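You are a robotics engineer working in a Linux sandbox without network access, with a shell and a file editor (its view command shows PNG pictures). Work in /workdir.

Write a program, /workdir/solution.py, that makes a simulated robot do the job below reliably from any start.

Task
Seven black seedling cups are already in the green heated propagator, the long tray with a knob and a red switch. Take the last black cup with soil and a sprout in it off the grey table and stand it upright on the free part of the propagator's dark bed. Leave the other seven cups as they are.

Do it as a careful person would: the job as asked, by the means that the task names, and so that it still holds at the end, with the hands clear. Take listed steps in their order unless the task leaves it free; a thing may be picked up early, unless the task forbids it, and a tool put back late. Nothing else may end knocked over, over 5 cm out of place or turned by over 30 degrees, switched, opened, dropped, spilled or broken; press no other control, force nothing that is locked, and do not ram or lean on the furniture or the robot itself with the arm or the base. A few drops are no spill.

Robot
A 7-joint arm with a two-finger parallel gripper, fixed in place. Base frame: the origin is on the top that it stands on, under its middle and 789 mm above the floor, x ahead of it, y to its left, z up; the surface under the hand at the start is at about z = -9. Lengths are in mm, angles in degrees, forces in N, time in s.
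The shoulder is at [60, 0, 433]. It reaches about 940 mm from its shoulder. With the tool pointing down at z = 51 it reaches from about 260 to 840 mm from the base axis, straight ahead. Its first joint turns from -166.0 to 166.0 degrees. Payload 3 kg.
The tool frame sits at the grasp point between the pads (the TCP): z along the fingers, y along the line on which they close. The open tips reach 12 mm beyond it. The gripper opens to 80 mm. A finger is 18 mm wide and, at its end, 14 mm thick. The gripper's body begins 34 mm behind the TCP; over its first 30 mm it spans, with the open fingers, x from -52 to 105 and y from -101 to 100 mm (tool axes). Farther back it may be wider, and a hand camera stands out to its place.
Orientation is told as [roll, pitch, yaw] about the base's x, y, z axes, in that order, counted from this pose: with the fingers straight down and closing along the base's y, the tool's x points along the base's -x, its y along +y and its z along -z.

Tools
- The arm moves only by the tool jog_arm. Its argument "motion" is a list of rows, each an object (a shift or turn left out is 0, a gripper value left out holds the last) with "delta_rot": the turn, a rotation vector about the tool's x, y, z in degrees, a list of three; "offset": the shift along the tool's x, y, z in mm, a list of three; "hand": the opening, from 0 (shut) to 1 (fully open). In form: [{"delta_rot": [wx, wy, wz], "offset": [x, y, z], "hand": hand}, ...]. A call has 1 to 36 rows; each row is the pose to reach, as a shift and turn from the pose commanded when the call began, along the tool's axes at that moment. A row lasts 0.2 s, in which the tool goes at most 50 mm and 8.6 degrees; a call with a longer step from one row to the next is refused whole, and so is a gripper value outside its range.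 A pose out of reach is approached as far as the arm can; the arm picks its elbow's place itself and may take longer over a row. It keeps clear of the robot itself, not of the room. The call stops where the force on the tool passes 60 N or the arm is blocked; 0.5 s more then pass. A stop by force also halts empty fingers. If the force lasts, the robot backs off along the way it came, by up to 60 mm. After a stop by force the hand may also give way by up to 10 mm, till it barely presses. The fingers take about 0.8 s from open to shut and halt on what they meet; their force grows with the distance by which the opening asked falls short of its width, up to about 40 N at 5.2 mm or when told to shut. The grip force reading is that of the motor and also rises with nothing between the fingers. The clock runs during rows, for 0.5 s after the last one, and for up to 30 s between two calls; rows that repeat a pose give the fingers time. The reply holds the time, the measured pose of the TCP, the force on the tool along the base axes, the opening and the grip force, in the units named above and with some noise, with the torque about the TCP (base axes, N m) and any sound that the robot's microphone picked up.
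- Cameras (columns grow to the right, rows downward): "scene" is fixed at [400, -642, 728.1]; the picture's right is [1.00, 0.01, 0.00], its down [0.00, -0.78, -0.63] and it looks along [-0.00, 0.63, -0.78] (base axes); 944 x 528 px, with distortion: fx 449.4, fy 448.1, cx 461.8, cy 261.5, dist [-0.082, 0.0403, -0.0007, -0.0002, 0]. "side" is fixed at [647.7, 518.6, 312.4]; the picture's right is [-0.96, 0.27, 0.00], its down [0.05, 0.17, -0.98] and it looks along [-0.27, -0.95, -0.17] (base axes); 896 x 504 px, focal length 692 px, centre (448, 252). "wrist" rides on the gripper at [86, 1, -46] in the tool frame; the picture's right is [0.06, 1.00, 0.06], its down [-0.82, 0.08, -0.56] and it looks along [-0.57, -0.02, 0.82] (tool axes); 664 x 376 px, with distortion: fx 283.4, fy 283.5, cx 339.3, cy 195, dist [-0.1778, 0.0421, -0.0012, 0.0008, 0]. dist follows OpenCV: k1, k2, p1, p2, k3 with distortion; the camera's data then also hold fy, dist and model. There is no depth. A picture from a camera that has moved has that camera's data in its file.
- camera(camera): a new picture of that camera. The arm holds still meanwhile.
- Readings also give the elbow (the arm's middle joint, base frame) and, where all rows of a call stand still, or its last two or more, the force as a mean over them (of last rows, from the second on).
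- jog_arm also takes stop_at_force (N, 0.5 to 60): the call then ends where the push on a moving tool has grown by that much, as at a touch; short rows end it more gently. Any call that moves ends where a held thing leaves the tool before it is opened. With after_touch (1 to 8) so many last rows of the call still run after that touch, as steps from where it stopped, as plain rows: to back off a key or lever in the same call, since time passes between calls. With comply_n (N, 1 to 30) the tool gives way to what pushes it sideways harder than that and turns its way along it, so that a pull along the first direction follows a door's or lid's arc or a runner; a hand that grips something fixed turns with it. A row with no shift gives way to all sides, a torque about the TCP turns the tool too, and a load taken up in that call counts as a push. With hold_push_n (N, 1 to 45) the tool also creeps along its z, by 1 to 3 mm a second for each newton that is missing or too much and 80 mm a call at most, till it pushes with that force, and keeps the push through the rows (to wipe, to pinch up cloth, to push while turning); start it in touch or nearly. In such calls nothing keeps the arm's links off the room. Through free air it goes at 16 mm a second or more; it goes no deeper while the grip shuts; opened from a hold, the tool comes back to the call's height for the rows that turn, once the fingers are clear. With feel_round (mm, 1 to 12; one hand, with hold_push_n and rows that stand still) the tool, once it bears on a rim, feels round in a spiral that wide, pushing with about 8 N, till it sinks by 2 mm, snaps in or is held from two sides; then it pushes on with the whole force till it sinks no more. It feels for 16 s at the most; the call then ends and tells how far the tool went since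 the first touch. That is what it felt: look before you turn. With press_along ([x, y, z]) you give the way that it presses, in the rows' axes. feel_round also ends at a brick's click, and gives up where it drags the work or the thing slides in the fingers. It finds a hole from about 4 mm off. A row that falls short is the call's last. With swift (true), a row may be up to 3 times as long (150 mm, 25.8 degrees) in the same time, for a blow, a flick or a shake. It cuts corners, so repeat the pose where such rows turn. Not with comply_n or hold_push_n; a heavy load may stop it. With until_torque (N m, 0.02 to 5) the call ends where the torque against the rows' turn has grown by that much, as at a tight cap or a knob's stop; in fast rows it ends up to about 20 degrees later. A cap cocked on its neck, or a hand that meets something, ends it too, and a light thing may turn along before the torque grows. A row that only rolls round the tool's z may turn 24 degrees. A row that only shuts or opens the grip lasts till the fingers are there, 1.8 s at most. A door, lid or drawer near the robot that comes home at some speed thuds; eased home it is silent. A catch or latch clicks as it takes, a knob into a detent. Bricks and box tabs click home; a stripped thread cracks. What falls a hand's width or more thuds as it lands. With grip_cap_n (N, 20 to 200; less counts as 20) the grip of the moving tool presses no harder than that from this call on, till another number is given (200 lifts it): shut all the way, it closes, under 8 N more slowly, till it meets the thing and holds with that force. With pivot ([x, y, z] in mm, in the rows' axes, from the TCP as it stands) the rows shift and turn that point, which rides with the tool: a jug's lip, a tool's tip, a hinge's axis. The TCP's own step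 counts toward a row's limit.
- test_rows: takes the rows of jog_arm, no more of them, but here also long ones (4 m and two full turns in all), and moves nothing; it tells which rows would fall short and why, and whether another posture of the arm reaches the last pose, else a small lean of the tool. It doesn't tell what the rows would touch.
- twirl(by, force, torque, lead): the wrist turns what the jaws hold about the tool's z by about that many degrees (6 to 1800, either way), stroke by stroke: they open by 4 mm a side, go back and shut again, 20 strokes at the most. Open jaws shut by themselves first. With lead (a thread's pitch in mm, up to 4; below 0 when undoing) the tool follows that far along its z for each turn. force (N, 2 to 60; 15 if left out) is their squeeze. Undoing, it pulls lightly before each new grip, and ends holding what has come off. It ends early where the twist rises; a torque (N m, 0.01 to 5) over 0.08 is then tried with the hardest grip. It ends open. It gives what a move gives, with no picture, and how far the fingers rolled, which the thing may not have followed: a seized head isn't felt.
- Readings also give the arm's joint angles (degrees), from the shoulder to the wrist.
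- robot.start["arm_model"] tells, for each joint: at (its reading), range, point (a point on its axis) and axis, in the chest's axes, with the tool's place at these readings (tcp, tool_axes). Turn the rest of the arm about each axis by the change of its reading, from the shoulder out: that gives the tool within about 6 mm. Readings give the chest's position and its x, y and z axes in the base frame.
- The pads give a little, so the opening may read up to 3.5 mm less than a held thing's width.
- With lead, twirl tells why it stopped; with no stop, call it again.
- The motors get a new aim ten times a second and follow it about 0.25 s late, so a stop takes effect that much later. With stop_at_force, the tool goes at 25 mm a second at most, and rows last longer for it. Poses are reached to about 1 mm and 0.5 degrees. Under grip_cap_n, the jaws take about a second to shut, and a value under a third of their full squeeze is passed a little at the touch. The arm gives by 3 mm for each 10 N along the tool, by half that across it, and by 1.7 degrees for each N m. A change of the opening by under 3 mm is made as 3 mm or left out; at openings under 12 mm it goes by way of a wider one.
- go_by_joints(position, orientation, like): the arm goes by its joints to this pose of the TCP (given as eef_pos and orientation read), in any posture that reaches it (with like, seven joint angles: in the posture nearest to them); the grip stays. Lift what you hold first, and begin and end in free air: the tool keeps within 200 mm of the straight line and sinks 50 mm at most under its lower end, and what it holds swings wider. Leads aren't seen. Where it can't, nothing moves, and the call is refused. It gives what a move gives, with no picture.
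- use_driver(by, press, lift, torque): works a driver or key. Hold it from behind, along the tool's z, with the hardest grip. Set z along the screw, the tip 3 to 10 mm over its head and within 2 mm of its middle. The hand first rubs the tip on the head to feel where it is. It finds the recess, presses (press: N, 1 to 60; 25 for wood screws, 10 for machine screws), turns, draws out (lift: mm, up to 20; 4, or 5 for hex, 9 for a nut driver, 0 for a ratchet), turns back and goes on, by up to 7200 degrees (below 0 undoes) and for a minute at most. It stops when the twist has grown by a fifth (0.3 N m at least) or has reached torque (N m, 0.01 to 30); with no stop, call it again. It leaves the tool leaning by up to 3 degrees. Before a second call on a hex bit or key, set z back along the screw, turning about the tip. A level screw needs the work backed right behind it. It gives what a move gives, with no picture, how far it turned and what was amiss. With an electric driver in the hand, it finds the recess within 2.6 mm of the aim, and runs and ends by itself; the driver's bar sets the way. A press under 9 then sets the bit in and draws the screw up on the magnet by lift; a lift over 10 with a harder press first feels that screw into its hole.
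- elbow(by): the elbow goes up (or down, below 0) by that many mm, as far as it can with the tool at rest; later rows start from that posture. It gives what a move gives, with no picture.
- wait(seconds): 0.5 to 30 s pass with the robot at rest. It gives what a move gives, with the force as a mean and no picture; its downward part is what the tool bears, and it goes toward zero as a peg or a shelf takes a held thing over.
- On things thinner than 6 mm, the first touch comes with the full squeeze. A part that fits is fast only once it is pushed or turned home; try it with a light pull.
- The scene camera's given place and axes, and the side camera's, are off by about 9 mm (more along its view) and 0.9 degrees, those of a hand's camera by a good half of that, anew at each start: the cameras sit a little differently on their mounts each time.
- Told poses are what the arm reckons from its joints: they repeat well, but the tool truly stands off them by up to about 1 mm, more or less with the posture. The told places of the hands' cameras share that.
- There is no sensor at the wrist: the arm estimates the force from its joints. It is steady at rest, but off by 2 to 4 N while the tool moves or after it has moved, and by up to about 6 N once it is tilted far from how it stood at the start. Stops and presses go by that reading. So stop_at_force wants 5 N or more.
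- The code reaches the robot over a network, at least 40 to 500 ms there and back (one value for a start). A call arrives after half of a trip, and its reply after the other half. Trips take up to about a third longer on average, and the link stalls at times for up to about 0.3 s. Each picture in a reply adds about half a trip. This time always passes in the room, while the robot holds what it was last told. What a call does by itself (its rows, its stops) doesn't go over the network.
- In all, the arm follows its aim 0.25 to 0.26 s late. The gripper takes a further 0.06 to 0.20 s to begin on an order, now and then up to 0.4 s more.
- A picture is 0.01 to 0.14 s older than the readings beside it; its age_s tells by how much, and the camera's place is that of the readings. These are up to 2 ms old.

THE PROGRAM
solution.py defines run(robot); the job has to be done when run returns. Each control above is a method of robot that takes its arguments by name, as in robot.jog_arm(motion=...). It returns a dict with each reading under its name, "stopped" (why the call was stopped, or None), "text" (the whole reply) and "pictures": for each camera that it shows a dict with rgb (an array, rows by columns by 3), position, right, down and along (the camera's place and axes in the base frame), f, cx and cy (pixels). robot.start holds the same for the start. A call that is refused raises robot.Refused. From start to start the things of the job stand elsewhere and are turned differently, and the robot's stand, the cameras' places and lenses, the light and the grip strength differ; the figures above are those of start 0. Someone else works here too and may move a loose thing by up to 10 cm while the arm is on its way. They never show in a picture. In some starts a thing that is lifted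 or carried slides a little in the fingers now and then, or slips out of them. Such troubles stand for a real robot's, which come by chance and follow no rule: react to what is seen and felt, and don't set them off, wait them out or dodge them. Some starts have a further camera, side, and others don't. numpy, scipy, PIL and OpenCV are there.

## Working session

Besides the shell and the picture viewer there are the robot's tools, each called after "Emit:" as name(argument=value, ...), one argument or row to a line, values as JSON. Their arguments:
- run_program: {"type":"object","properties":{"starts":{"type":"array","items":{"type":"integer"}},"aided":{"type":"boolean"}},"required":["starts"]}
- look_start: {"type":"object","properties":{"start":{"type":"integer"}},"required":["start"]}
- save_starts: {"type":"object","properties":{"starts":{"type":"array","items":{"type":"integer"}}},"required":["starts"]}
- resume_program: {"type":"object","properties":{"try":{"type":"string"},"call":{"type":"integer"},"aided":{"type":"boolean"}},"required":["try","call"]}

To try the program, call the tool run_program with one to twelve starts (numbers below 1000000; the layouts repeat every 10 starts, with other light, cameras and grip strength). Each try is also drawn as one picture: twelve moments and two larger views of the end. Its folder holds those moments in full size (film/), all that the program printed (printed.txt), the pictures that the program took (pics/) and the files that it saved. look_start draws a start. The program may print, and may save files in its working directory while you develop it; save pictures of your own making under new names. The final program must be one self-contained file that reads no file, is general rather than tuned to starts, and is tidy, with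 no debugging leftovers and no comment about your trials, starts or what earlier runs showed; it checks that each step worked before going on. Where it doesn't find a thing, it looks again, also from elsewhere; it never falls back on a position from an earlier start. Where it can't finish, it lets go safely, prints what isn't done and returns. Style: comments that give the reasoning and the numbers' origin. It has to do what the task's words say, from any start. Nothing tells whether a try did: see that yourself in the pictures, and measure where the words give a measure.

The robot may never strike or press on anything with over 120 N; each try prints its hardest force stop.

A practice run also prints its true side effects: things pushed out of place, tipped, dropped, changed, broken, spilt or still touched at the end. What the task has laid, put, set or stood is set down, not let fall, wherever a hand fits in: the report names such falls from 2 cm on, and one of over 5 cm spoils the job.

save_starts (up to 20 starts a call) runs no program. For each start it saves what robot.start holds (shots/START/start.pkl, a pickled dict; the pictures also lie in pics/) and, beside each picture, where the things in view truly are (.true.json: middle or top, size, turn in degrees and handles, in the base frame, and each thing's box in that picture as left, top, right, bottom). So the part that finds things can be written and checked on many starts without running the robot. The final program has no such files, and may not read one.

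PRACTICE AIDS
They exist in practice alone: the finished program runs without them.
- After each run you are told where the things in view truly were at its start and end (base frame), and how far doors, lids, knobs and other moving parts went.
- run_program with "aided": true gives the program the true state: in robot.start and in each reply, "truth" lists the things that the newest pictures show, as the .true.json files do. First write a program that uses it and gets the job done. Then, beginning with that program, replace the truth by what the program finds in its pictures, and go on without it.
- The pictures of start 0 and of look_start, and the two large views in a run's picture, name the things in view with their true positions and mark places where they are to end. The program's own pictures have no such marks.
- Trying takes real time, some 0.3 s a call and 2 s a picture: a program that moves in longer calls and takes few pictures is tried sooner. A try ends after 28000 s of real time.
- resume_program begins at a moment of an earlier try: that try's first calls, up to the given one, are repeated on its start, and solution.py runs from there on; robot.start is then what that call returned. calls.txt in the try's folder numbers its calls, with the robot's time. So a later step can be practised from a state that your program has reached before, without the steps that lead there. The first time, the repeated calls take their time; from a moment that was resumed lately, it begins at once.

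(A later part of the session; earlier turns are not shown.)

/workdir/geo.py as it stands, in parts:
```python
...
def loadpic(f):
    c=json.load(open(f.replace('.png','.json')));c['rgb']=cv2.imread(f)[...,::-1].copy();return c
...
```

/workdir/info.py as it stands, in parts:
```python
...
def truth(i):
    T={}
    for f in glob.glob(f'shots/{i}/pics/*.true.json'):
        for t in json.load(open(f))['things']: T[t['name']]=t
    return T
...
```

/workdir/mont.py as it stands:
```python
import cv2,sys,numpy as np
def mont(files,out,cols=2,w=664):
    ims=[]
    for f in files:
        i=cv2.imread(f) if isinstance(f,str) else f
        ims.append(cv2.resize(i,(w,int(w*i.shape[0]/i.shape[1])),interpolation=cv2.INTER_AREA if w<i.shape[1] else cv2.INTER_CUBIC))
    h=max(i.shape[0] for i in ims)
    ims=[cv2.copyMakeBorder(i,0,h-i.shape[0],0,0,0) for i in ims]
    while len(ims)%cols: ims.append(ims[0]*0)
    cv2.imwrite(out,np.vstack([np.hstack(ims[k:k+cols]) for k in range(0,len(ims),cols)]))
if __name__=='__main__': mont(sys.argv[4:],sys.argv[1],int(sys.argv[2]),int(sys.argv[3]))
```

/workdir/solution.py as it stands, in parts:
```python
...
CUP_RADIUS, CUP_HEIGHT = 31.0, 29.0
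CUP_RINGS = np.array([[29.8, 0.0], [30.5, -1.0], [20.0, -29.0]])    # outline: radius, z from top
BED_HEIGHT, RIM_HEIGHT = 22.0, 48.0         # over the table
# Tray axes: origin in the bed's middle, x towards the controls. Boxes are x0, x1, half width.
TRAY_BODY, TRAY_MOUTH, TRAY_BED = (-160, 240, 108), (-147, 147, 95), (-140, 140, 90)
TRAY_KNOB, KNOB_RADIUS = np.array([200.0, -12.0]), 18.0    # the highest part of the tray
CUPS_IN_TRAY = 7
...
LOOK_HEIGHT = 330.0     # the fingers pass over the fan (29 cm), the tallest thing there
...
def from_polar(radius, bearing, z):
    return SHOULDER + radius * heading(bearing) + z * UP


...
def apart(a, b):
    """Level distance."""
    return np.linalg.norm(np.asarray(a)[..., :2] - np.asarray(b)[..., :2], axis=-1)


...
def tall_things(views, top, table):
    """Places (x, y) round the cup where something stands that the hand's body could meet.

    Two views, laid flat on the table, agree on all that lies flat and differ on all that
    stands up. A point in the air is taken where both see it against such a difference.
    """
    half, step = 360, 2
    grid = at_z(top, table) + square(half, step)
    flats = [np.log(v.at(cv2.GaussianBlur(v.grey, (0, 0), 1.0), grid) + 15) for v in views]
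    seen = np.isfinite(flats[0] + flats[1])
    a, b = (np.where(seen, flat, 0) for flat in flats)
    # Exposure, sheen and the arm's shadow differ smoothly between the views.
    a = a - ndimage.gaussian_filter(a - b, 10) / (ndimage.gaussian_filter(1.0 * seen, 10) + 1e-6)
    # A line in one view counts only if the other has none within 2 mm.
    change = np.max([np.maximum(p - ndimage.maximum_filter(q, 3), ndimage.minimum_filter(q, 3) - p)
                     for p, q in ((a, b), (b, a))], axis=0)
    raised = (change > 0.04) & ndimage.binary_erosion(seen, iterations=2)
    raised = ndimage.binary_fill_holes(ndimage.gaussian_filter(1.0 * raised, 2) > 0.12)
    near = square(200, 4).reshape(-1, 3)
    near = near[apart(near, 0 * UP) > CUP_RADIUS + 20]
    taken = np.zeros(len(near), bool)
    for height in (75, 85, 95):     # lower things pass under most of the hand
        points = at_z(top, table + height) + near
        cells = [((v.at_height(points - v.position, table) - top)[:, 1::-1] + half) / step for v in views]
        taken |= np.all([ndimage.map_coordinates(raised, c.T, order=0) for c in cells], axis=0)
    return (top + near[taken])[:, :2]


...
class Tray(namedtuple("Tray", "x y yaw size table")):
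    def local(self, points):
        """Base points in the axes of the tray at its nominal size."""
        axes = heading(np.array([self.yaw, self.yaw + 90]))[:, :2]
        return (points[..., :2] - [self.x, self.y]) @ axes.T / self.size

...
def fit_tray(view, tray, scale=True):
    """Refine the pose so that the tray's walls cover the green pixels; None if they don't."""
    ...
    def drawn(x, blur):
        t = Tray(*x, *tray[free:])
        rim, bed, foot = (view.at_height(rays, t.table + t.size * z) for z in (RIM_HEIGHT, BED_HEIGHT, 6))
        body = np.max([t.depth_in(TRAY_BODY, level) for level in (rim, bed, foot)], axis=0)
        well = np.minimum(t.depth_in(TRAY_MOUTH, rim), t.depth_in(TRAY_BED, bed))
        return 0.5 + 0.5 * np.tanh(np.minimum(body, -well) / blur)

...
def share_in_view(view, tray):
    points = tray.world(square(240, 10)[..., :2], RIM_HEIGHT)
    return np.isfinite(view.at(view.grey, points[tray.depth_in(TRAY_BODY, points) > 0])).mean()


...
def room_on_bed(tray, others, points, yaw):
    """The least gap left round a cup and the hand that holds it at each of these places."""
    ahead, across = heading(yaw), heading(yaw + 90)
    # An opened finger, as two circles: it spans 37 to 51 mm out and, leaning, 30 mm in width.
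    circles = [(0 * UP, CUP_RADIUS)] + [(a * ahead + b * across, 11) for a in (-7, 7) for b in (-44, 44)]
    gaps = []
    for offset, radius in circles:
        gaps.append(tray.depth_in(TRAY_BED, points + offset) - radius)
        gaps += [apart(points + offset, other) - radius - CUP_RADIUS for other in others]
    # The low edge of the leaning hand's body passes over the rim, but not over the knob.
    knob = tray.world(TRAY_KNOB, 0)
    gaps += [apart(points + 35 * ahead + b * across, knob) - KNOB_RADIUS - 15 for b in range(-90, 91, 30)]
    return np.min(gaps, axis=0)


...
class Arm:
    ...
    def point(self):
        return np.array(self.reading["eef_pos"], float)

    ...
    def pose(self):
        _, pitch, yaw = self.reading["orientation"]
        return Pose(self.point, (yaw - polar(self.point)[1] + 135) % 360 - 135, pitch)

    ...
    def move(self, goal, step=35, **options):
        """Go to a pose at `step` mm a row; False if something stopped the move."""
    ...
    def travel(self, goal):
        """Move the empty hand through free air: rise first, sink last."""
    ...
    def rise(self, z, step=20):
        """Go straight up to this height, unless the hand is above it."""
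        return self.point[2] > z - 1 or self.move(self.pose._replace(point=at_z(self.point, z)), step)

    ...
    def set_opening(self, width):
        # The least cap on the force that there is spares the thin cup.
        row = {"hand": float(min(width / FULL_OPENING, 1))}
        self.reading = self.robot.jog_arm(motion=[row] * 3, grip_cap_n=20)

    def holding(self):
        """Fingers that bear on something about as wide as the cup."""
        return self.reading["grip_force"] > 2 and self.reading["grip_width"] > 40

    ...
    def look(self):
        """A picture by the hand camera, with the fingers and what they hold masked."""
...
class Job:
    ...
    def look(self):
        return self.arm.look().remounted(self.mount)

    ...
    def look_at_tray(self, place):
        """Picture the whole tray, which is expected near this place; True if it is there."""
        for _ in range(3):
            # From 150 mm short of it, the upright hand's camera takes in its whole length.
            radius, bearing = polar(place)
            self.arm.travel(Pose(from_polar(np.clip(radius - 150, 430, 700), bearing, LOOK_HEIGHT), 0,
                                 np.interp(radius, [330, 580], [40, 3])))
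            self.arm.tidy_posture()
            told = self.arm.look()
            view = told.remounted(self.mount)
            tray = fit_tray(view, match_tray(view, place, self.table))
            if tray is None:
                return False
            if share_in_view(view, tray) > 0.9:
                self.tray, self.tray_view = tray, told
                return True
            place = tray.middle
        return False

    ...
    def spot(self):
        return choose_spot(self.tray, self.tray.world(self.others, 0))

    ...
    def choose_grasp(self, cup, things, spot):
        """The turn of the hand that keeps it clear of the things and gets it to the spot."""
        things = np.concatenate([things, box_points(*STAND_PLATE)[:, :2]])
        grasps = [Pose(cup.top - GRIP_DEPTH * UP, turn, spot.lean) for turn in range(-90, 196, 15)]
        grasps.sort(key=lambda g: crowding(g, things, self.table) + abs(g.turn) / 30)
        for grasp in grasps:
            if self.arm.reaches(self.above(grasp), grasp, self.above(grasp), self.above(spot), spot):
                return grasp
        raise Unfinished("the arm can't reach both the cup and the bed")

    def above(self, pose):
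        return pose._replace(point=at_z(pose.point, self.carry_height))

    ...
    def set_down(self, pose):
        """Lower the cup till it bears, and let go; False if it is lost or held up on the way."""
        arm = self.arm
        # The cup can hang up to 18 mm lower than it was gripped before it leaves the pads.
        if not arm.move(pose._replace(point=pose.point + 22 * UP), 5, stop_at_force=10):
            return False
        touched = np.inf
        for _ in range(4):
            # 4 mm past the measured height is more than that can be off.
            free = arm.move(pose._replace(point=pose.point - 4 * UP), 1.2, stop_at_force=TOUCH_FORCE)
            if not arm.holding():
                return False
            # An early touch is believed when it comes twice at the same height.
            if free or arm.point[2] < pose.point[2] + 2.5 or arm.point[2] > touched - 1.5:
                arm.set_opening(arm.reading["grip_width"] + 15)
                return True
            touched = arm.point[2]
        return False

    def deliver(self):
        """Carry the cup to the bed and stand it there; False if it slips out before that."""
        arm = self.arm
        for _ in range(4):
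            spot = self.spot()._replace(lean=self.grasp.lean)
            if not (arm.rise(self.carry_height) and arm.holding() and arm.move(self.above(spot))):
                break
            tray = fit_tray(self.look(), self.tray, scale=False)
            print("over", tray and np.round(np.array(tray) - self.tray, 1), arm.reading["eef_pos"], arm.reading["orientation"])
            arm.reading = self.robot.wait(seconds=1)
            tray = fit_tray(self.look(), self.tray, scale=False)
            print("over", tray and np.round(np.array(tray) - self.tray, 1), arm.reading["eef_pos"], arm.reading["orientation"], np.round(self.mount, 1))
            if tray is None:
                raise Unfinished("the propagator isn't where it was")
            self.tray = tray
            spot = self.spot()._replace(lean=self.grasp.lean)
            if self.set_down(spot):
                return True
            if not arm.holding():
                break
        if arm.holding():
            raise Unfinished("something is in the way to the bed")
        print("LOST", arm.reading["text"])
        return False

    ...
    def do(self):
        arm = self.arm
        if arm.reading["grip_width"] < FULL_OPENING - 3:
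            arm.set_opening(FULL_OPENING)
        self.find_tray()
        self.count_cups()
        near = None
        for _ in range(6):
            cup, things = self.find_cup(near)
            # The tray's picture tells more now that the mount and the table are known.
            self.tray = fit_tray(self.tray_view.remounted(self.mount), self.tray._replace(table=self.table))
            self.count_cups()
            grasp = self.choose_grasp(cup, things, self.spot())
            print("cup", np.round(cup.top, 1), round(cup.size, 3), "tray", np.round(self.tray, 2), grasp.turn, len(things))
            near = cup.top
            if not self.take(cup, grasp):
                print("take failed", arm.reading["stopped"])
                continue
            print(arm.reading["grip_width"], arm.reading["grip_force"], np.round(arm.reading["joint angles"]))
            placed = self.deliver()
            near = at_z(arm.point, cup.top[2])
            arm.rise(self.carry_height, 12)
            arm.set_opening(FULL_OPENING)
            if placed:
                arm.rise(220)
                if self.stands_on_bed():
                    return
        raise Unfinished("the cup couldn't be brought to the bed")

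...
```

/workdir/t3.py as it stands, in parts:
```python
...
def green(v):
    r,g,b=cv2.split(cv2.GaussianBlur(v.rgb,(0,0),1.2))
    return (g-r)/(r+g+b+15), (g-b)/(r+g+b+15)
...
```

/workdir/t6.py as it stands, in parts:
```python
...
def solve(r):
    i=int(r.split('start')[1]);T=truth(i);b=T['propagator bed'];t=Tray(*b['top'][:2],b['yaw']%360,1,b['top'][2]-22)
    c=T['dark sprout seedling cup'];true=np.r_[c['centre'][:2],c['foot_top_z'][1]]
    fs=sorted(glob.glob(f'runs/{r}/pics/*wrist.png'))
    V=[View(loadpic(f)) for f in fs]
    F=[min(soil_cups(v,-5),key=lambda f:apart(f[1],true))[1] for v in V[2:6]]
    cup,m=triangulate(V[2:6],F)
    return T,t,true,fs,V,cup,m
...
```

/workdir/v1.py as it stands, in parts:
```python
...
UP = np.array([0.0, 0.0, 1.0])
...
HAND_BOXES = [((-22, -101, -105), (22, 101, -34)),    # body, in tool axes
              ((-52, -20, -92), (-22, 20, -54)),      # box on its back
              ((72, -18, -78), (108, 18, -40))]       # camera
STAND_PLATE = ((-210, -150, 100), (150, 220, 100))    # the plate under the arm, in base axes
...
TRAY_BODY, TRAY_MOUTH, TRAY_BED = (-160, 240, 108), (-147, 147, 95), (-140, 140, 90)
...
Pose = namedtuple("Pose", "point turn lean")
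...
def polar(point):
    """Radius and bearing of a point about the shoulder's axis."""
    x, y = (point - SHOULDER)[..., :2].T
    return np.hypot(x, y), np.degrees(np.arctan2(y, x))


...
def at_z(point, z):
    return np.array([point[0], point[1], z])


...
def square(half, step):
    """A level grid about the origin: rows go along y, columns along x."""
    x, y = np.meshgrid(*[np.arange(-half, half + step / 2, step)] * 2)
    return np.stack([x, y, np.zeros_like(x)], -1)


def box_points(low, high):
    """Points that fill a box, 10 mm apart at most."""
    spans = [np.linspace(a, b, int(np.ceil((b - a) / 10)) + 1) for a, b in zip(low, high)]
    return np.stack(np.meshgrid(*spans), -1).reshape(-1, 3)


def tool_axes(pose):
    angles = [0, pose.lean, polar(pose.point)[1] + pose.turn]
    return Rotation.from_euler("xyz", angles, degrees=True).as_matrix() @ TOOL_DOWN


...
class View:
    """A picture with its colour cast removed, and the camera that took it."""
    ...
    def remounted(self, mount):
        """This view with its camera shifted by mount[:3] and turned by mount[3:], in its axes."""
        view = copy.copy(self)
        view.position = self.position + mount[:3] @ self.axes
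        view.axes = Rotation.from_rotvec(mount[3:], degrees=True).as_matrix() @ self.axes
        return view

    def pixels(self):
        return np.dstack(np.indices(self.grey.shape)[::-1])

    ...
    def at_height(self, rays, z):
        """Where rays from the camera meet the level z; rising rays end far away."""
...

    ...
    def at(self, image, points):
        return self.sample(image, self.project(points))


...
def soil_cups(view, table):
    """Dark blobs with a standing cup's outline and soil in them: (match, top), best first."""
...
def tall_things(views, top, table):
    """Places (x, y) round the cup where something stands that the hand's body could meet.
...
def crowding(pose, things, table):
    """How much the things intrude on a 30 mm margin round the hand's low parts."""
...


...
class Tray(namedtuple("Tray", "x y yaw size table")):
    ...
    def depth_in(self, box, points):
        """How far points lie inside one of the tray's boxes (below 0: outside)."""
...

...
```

View /tmp/m.png

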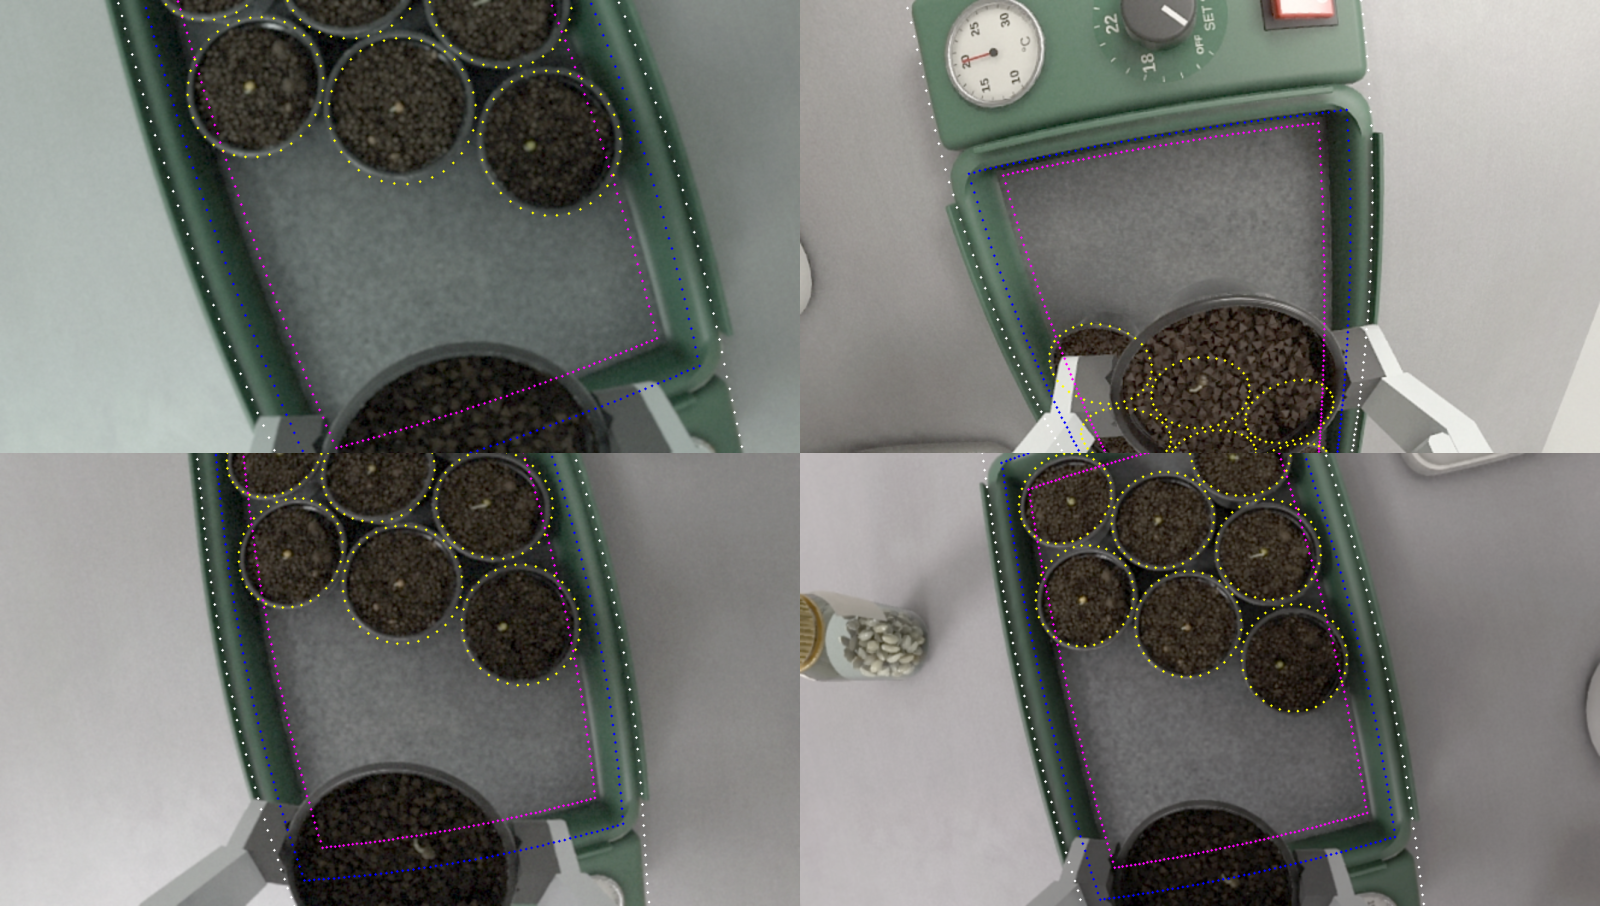

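```bash
cd /workdir && cat > t7.py <<'E'
from t6 import *
D=[]
runs=['007_start0','007_start3','011_start101','008_start102','008_start104','008_start105','011_start106','011_start107','008_start108','008_start109']
for r in runs:
    T,t,true,fs,V,cup,m=solve(r)
    for k,rows in ((1,255),(-2,235),(-1,255)):
        v=V[k].remounted(m)
        ch=(v.brown<0.03);ch[rows:]=False;ch=ch[::2,::2]
        rays,g=v.rays(v.pixels()[::2,::2])[ch],v.green[::2,::2][ch]
        near=t.depth_in(TRAY_BODY,v.at_height(rays,t.table+48))>-40
        D.append((v,t,rays[near],g[near]))
def res(p,blur):
    x0,x1,w,lx0,lx1,lw,lz,mx,mw,bx,bw,rim,fz=p
    out=[]
    for v,t,rays,g in D:
        L=[v.at_height(rays,t.table+z) for z in (rim,22,fz,lz)]
        body=np.max([t.depth_in((x0,x1,w),l) for l in L[:3]]+[t.depth_in((lx0,lx1,lw),L[3])],axis=0)
        well=np.minimum(t.depth_in((-mx,mx,mw),L[0]),t.depth_in((-bx,bx,bw),L[1]))
        out.append(0.5+0.5*np.tanh(np.minimum(body,-well)/blur)-g)
    return np.concatenate(out)
p=np.array([-160,240,108,-135,135,116,45,147,95,140,90,48,6.])
for b in (3,1.5):
    f=least_squares(lambda p:res(p,b),p,max_nfev=12);p=f.x;print(p,f.cost)
E
python3 t7.py
cat > t8.py <<'E'
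from t6 import *
ims=[]
for r,turn in zip(sys.argv[1::2],map(float,sys.argv[2::2])):
    T,t,true,fs,V,cup,m=solve(r);table=cup.top[2]-29*cup.size
    vs=[v.remounted(m) for v in V[2:4]]
    th=tall_things(vs,cup.top,table)
    grid=at_z(cup.top,table)+square(260,1)
    im=np.nan_to_num(np.dstack([vs[0].at(vs[0].grey,grid)]*3)).clip(0,255).astype(np.uint8).copy()
    px=lambda p:tuple(np.round(np.asarray(p)[:2]-cup.top[:2]+260).astype(int).tolist())
    for p in th: cv2.circle(im,px(p),1,(0,0,255),-1)
    lean=28 if polar(t.middle)[0]>750 else 20
    g=Pose(cup.top-6*UP,turn,lean)
    hand=np.concatenate([box_points(*box) for box in HAND_BOXES])@tool_axes(g).T+g.point
    for p in hand[hand[:,2]<table+115]: cv2.circle(im,px(p),1,(255,0,0),-1)
    for n,o in T.items():
        if 'centre' in o and 'foot_top_z' in o and o['foot_top_z'][1]>45: cv2.circle(im,px(o['centre']),int(o['size'][0]/2),(0,255,0),1)
    cv2.rectangle(im,px(STAND_PLATE[0]),px(STAND_PLATE[1]),(0,255,255),1)
    ims.append(im)
    allth=np.concatenate([th,box_points(*STAND_PLATE)[:,:2]])
    print(r,[round(crowding(g._replace(turn=k),allth,table)) for k in range(-90,196,15)])
mont(ims,'/tmp/m.png',4,400)
E
python3 t8.py 007_start0 -75 011_start101 195 008_start102 -90 008_start104 0 008_start105 -15 011_start106 -45 011_start107 0 008_start109 -75
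```

```text
007_start0 [1, 0, 4, 10, 13, 14, 15, 12, 9, 11, 11, 11, 9, 11, 14, 16, 12, 4, 0, 2]
011_start101 [12, 6, 9, 9, 23, 34, 52, 49, 21, 13, 13, 11, 11, 12, 32, 55, 44, 29, 10, 2]
008_start102 [1, 4, 5, 5, 5, 5, 5, 5, 5, 7, 8, 19, 27, 22, 11, 2, 0, 2, 6, 25]Traceback (most recent call last):
  File "/workdir/t7.py", line 5, in <module>
    T,t,true,fs,V,cup,m=solve(r)
                        ~~~~~^^^
  File "/workdir/t6.py", line 10, in solve
    cup,m=triangulate(V[2:6],F)
    ^^^^^
TypeError: cannot unpack non-iterable NoneType object
Traceback (most recent call last):
  File "/workdir/t8.py", line 4, in <module>
    T,t,true,fs,V,cup,m=solve(r);table=cup.top[2]-29*cup.size
                        ~~~~~^^^
  File "/workdir/t6.py", line 10, in solve
    cup,m=triangulate(V[2:6],F)
    ^^^^^
TypeError: cannot unpack non-iterable NoneType object
```

View /tmp/m.png

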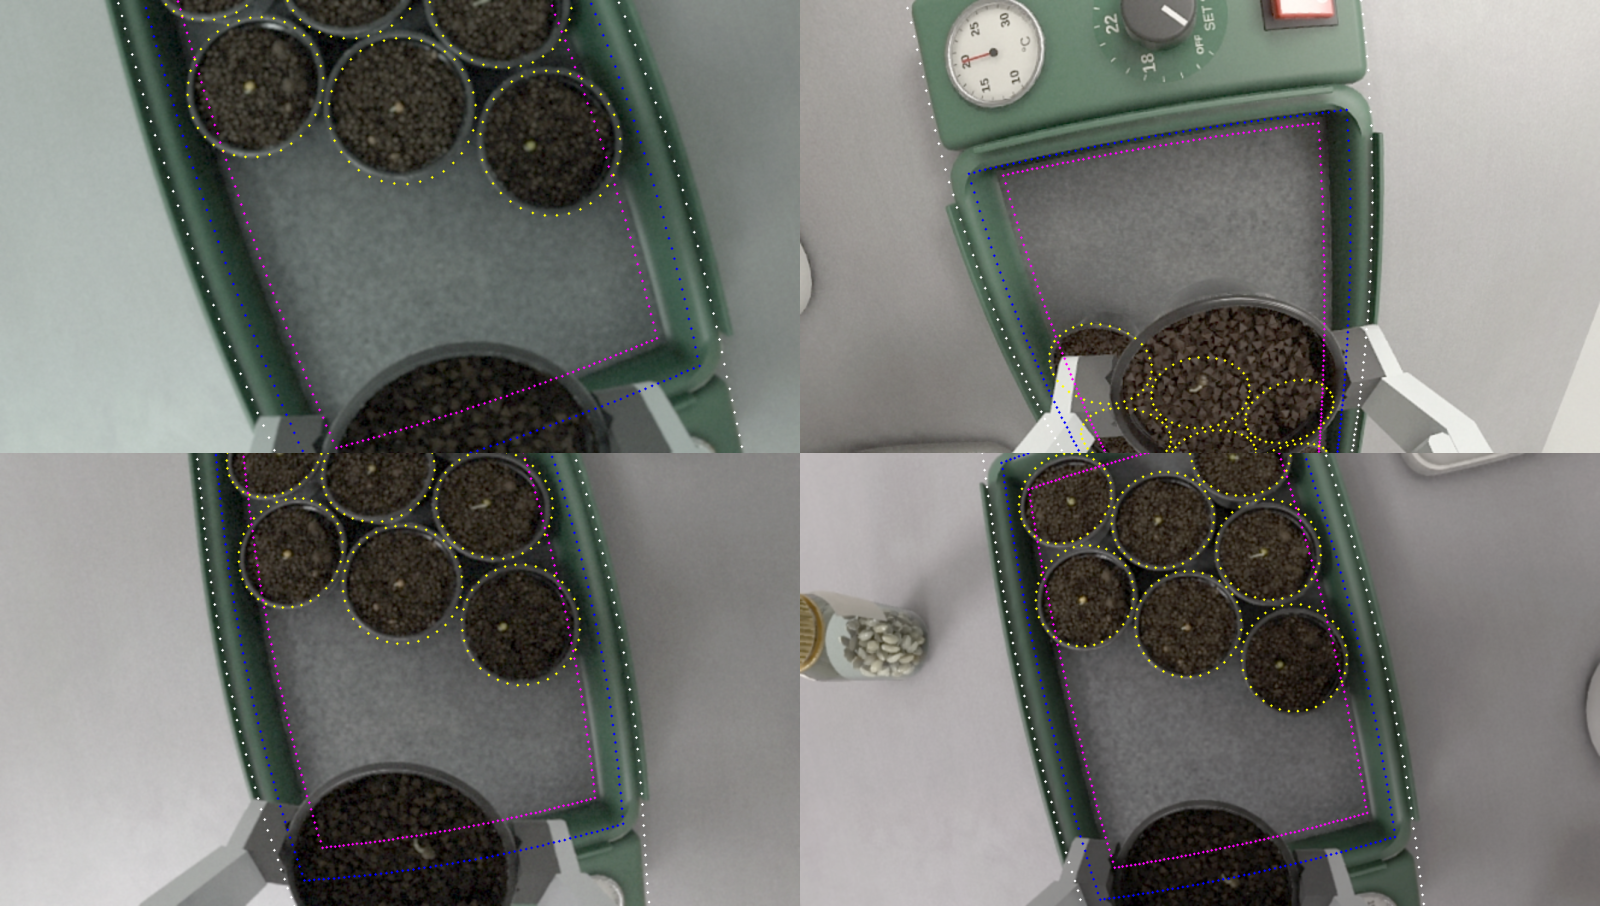

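```bash
cd /workdir && ls runs/008_start104/pics/*.png; python3 mont.py /tmp/m.png 4 400 $(ls runs/008_start104/pics/*.png | tail -12); python3 - <<'E'
from t6 import *
T=truth(104);c=T['dark sprout seedling cup'];print(c['centre'])
for f in sorted(glob.glob('runs/008_start104/pics/*.png')):
    print(f[-14:],[(round(m,2),p.round()) for m,p in soil_cups(View(loadpic(f)),-5)])
E
```

```text
runs/008_start104/pics/000_scene.png
runs/008_start104/pics/000_side.png
runs/008_start104/pics/000_wrist.png
runs/008_start104/pics/002_wrist.png
runs/008_start104/pics/005_wrist.png
runs/008_start104/pics/006_scene.png
runs/008_start104/pics/007_side.png
runs/008_start104/pics/011_wrist.png
runs/008_start104/pics/015_wrist.png
runs/008_start104/pics/018_wrist.png
runs/008_start104/pics/021_wrist.png
runs/008_start104/pics/026_wrist.png
runs/008_start104/pics/036_wrist.png
runs/008_start104/pics/050_wrist.png
[97.0, -315.0, 12.0]
/000_scene.png [(0.84, array([  98., -314.,   24.]))]
s/000_side.png [(0.79, array([  82., -309.,   24.]))]
/000_wrist.png [(0.91, array([207., 485.,  24.])), (0.88, array([204., 556.,  24.])), (0.86, array([265., 521.,  24.])), (0.84, array([268., 450.,  24.])), (0.82, array([261., 592.,  24.]))]
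/002_wrist.png [(0.76, array([131., 594.,  24.])), (0.74, array([249., 600.,  24.])), (0.73, array([255., 462.,  24.])), (0.68, array([195., 496.,  24.])), (0.68, array([246., 535.,  24.]))]
/005_wrist.png [(0.78, array([195., 565.,  24.])), (0.71, array([257., 465.,  24.])), (0.7, array([196., 500.,  24.]))]
/006_scene.png [(0.84, array([  98., -314.,   24.]))]
s/007_side.png [(0.79, array([  82., -309.,   24.]))]
/011_wrist.png [(0.91, array([  97., -317.,   24.]))]
/015_wrist.png [(0.89, array([ 100., -317.,   24.]))]
/018_wrist.png [(0.87, array([  89., -318.,   24.]))]
/021_wrist.png [(0.9, array([ 107., -314.,   24.]))]
/026_wrist.png [(0.9, array([ 100., -319.,   24.]))]
/036_wrist.png []
/050_wrist.png [(0.91, array([192., 399.,  24.])), (0.79, array([252., 600.,  24.])), (0.79, array([139., 525.,  24.]))]
```

View /tmp/m.png

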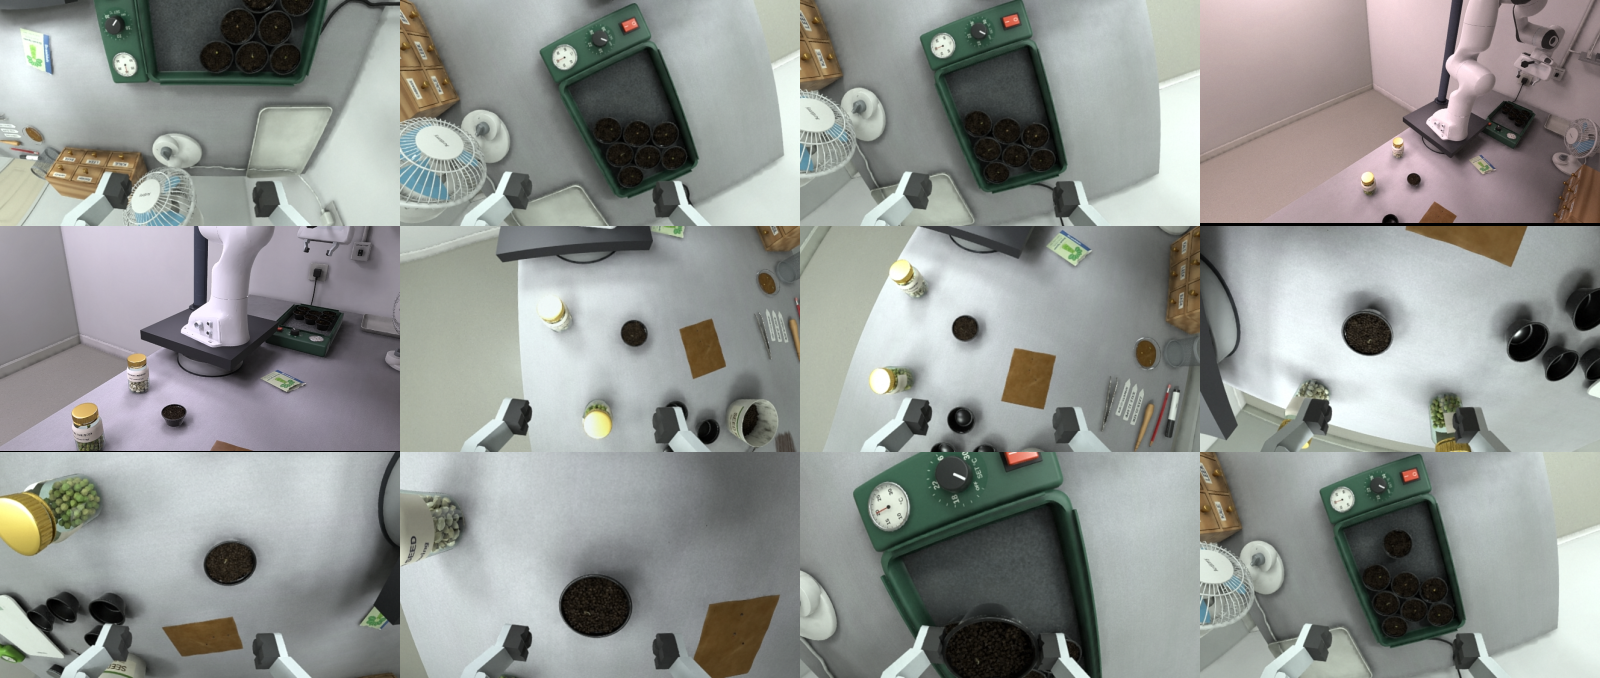

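```bash
cd /workdir && python3 - <<'E'
s=open('t6.py').read()
s=s.replace("    V=[View(loadpic(f)) for f in fs]\n","    if r=='008_start104': fs.pop(1)\n    V=[View(loadpic(f)) for f in fs]\n")
open('t6.py','w').write(s)
E
python3 t7.py; python3 t8.py 007_start0 -75 011_start101 195 008_start102 -90 008_start104 0 008_start105 -15 011_start106 -45 011_start107 0 008_start109 -75
```

```text
[-155.84  237.41  107.81 -129.12  134.56  108.93   54.11  147.55   99.33  143.48   95.55   43.23   16.23] 12789.648738835456
[-155.92  237.48  108.09 -129.2   134.35  108.87   54.28  147.56   99.33  143.52   95.38   43.31   17.26] 12737.730545982437
007_start0 [1, 0, 4, 10, 13, 14, 15, 12, 9, 11, 11, 11, 9, 11, 14, 16, 12, 4, 0, 2]
011_start101 [12, 6, 9, 9, 23, 34, 52, 49, 21, 13, 13, 11, 11, 12, 32, 55, 44, 29, 10, 2]
008_start102 [1, 4, 5, 5, 5, 5, 5, 5, 5, 7, 8, 19, 27, 22, 11, 2, 0, 2, 6, 25]
008_start104 [3, 2, 3, 5, 3, 3, 3, 3, 2, 3, 3, 1, 0, 1, 2, 2, 3, 2, 1, 3]
008_start105 [11, 39, 68, 86, 60, 13, 19, 31, 15, 11, 59, 85, 65, 41, 24, 7, 1, 0, 2, 2]
011_start106 [65, 52, 33, 23, 41, 74, 109, 137, 153, 137, 107, 104, 99, 101, 103, 123, 142, 121, 76, 43]
011_start107 [3, 35, 54, 37, 24, 3, 0, 1, 2, 7, 7, 4, 0, 0, 2, 20, 38, 54, 39, 4]
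008_start109 [0, 0, 8, 22, 24, 24, 22, 17, 19, 21, 17, 19, 23, 24, 24, 20, 5, 0, 0, 3]
```

View /tmp/m.png

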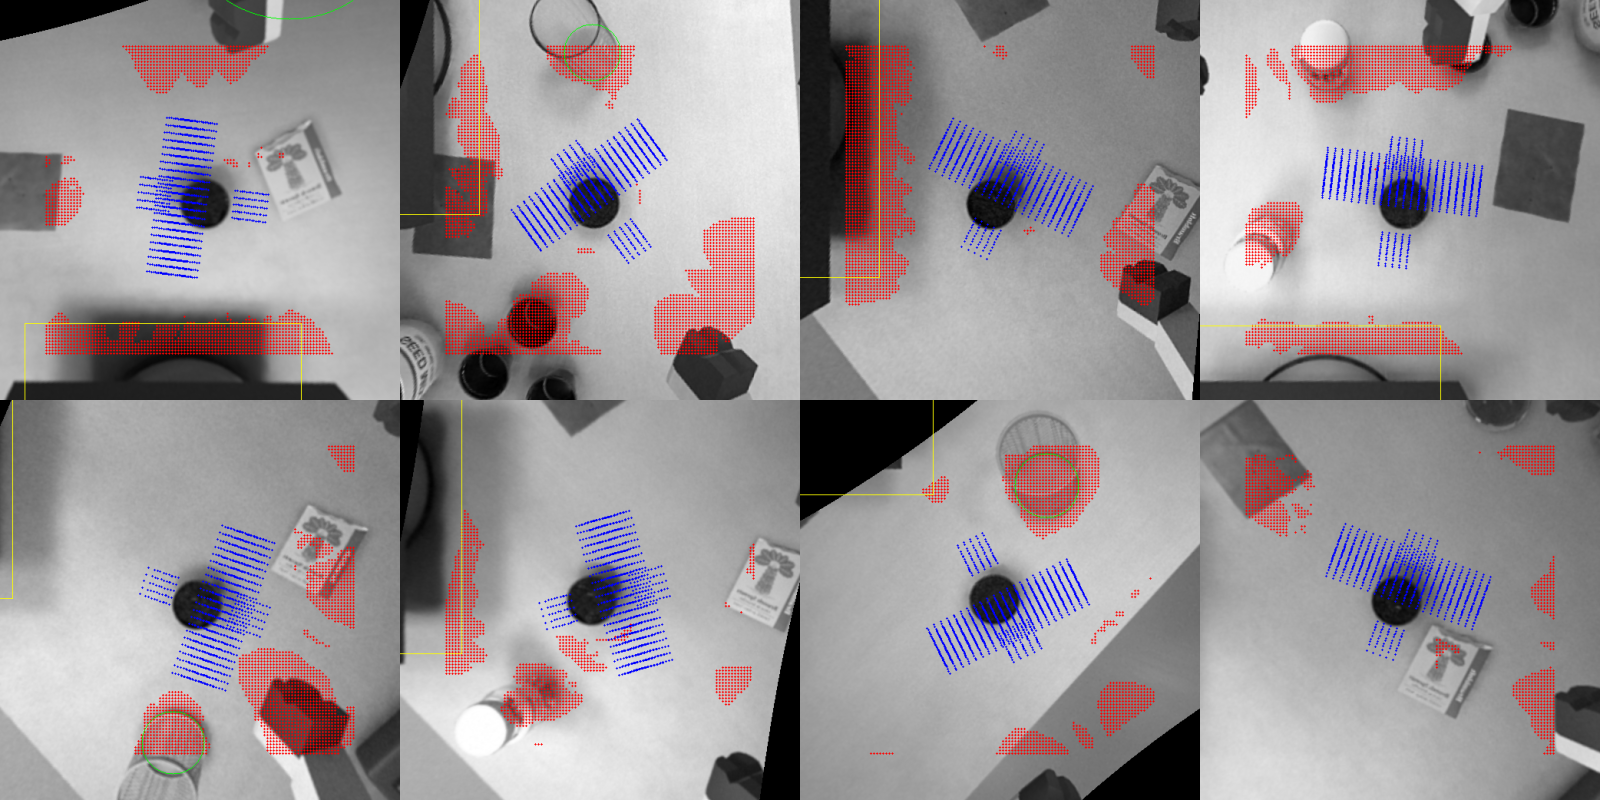

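```bash
cd /workdir && python3 - <<'E'
s=open('solution.py').read()
def rep(a,b):
    global s
    assert s.count(a)==1,(s.count(a),a)
    s=s.replace(a,b)
rep('''BED_HEIGHT, RIM_HEIGHT = 22.0, 48.0         # over the table
''','''BED_HEIGHT, RIM_HEIGHT, LIP_HEIGHT = 22.0, 43.0, 54.0       # over the table
''')
rep('''TRAY_BODY, TRAY_MOUTH, TRAY_BED = (-160, 240, 108), (-147, 147, 95), (-140, 140, 90)
''','''TRAY_BODY, TRAY_LIPS = (-156, 238, 108), (-132, 132, 109)
TRAY_MOUTH, TRAY_BED = (-148, 148, 99), (-143, 143, 95)
''')
rep('''        rim, bed, foot = (view.at_height(rays, t.table + t.size * z) for z in (RIM_HEIGHT, BED_HEIGHT, 6))
        body = np.max([t.depth_in(TRAY_BODY, level) for level in (rim, bed, foot)], axis=0)
''','''        lip, rim, bed = (view.at_height(rays, t.table + t.size * z)
                         for z in (LIP_HEIGHT, RIM_HEIGHT, BED_HEIGHT))
        body = np.max([t.depth_in(TRAY_LIPS, lip), t.depth_in(TRAY_BODY, rim),
                       t.depth_in(TRAY_BODY, bed)], axis=0)
''')
rep('''        gaps.append(tray.depth_in(TRAY_BED, points + offset) - radius)
''','''        gaps.append(tray.depth_in(TRAY_BED, points + offset) - radius - 6)   # the mat's flat part
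''')
rep('''    raised = (change > 0.04) & ndimage.binary_erosion(seen, iterations=2)
''','''    raised = (change > 0.04) & ndimage.binary_erosion(seen, iterations=2)
    raised[apart(grid, top) < CUP_RADIUS + 20] = False      # the cup itself
''')
rep('''    near = square(200, 4).reshape(-1, 3)
    near = near[apart(near, 0 * UP) > CUP_RADIUS + 20]
    taken = np.zeros(len(near), bool)
    for height in (75, 85, 95):     # lower things pass under most of the hand
        points = at_z(top, table + height) + near
        cells = [((v.at_height(points - v.position, table) - top)[:, 1::-1] + half) / step for v in views]
        taken |= np.all([ndimage.map_coordinates(raised, c.T, order=0) for c in cells], axis=0)
    return (top + near[taken])[:, :2]
''','''    near = square(200, 4)
    taken = np.zeros(near.shape[:2], bool)
    for height in (75, 85, 95):     # lower things pass under most of the hand
        points = at_z(top, table + height) + near
        cells = [(v.at_height(points - v.position, table) - top + half) / step for v in views]
        taken |= np.all([ndimage.map_coordinates(raised, [c[..., 1], c[..., 0]], order=0)
                         for c in cells], axis=0)
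    return (top + near[ndimage.binary_opening(taken, iterations=2)])[:, :2]     # without specks
''')
rep("abs(g.turn) / 30","abs(g.turn) / 10")
rep('''        for _ in range(3):
            # From 150 mm short of it, the upright hand's camera takes in its whole length.
            radius, bearing = polar(place)
            self.arm.travel(Pose(from_polar(np.clip(radius - 150, 430, 700), bearing, LOOK_HEIGHT), 0,
                                 np.interp(radius, [330, 580], [40, 3])))
''','''        tray = self.tray
        for _ in range(3):
            # The tray fits the picture best along its width. Staying short of its middle
            # keeps the hand from the wall and the lamp.
            radius, bearing = polar(place)
            turn = (tray.yaw - bearing + 90) % 180 if tray else 90
            self.arm.travel(Pose(from_polar(np.clip(radius - 80, 430, 740), bearing, LOOK_HEIGHT), turn, 20))
''')
rep("if share_in_view(view, tray) > 0.9:","if share_in_view(view, tray) > 0.95:")
rep('''            if not (arm.rise(self.carry_height) and arm.holding() and arm.move(self.above(spot))):
                break
''','''            # From 60 mm short of the spot, the tray's end wall shows past the held cup.
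            radius, bearing = polar(spot.point)
            halt = spot._replace(point=from_polar(radius - 60, bearing, self.carry_height))
            if not (arm.rise(self.carry_height) and arm.holding() and arm.move(halt) and arm.holding()):
                break
''')
rep('''            print("over", tray and np.round(np.array(tray) - self.tray, 1), arm.reading["eef_pos"], arm.reading["orientation"])
            arm.reading = self.robot.wait(seconds=1)
            tray = fit_tray(self.look(), self.tray, scale=False)
            print("over", tray and np.round(np.array(tray) - self.tray, 1), arm.reading["eef_pos"], arm.reading["orientation"], np.round(self.mount, 1))
''','''            print("over", tray and np.round(np.array(tray) - self.tray, 1)[:3], arm.reading["grip_width"], arm.reading["grip_force"])
''')
rep("            if self.set_down(spot):\n","            if arm.move(self.above(spot)) and self.set_down(spot):\n")
rep('''np.round(self.tray, 2), grasp.turn''','''np.round(self.tray, 2).tolist(), grasp.turn''')
rep('''                arm.set_opening(arm.reading["grip_width"] + 15)
''','''                print("down", free, round(arm.point[2] - pose.point[2], 1), round(polar(pose.point)[0]), self.tray.local(pose.point).round())
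                arm.set_opening(arm.reading["grip_width"] + 15)
''')
open('solution.py','w').write(s)
E
python3 t8.py 007_start0 -75 011_start101 195 008_start102 -90 008_start104 0 008_start105 -15 011_start106 -45 011_start107 0 008_start109 -75
```

```text
007_start0 [25, 24, 21, 17, 13, 11, 11, 12, 13, 16, 19, 23, 25, 25, 25, 26, 25, 25, 25, 25]
011_start101 [2, 0, 0, 0, 9, 20, 38, 35, 7, 0, 0, 0, 0, 0, 17, 40, 30, 17, 4, 0]
008_start102 [36, 34, 30, 26, 22, 21, 20, 21, 21, 22, 25, 35, 49, 49, 42, 38, 37, 38, 38, 53]
008_start104 [0, 0, 0, 2, 0, 0, 0, 0, 0, 0, 0, 0, 0, 0, 0, 0, 0, 0, 0, 2]
008_start105 [11, 38, 66, 84, 58, 12, 17, 29, 13, 11, 58, 83, 64, 39, 24, 7, 1, 0, 2, 2]
011_start106 [64, 47, 25, 11, 17, 45, 77, 100, 122, 109, 80, 78, 76, 76, 79, 102, 127, 115, 71, 37]
011_start107 [3, 35, 54, 37, 24, 3, 0, 0, 2, 7, 7, 4, 0, 0, 2, 20, 38, 54, 39, 4]
008_start109 [0, 0, 0, 0, 0, 0, 0, 0, 0, 0, 0, 0, 0, 0, 0, 0, 0, 0, 0, 0]
```

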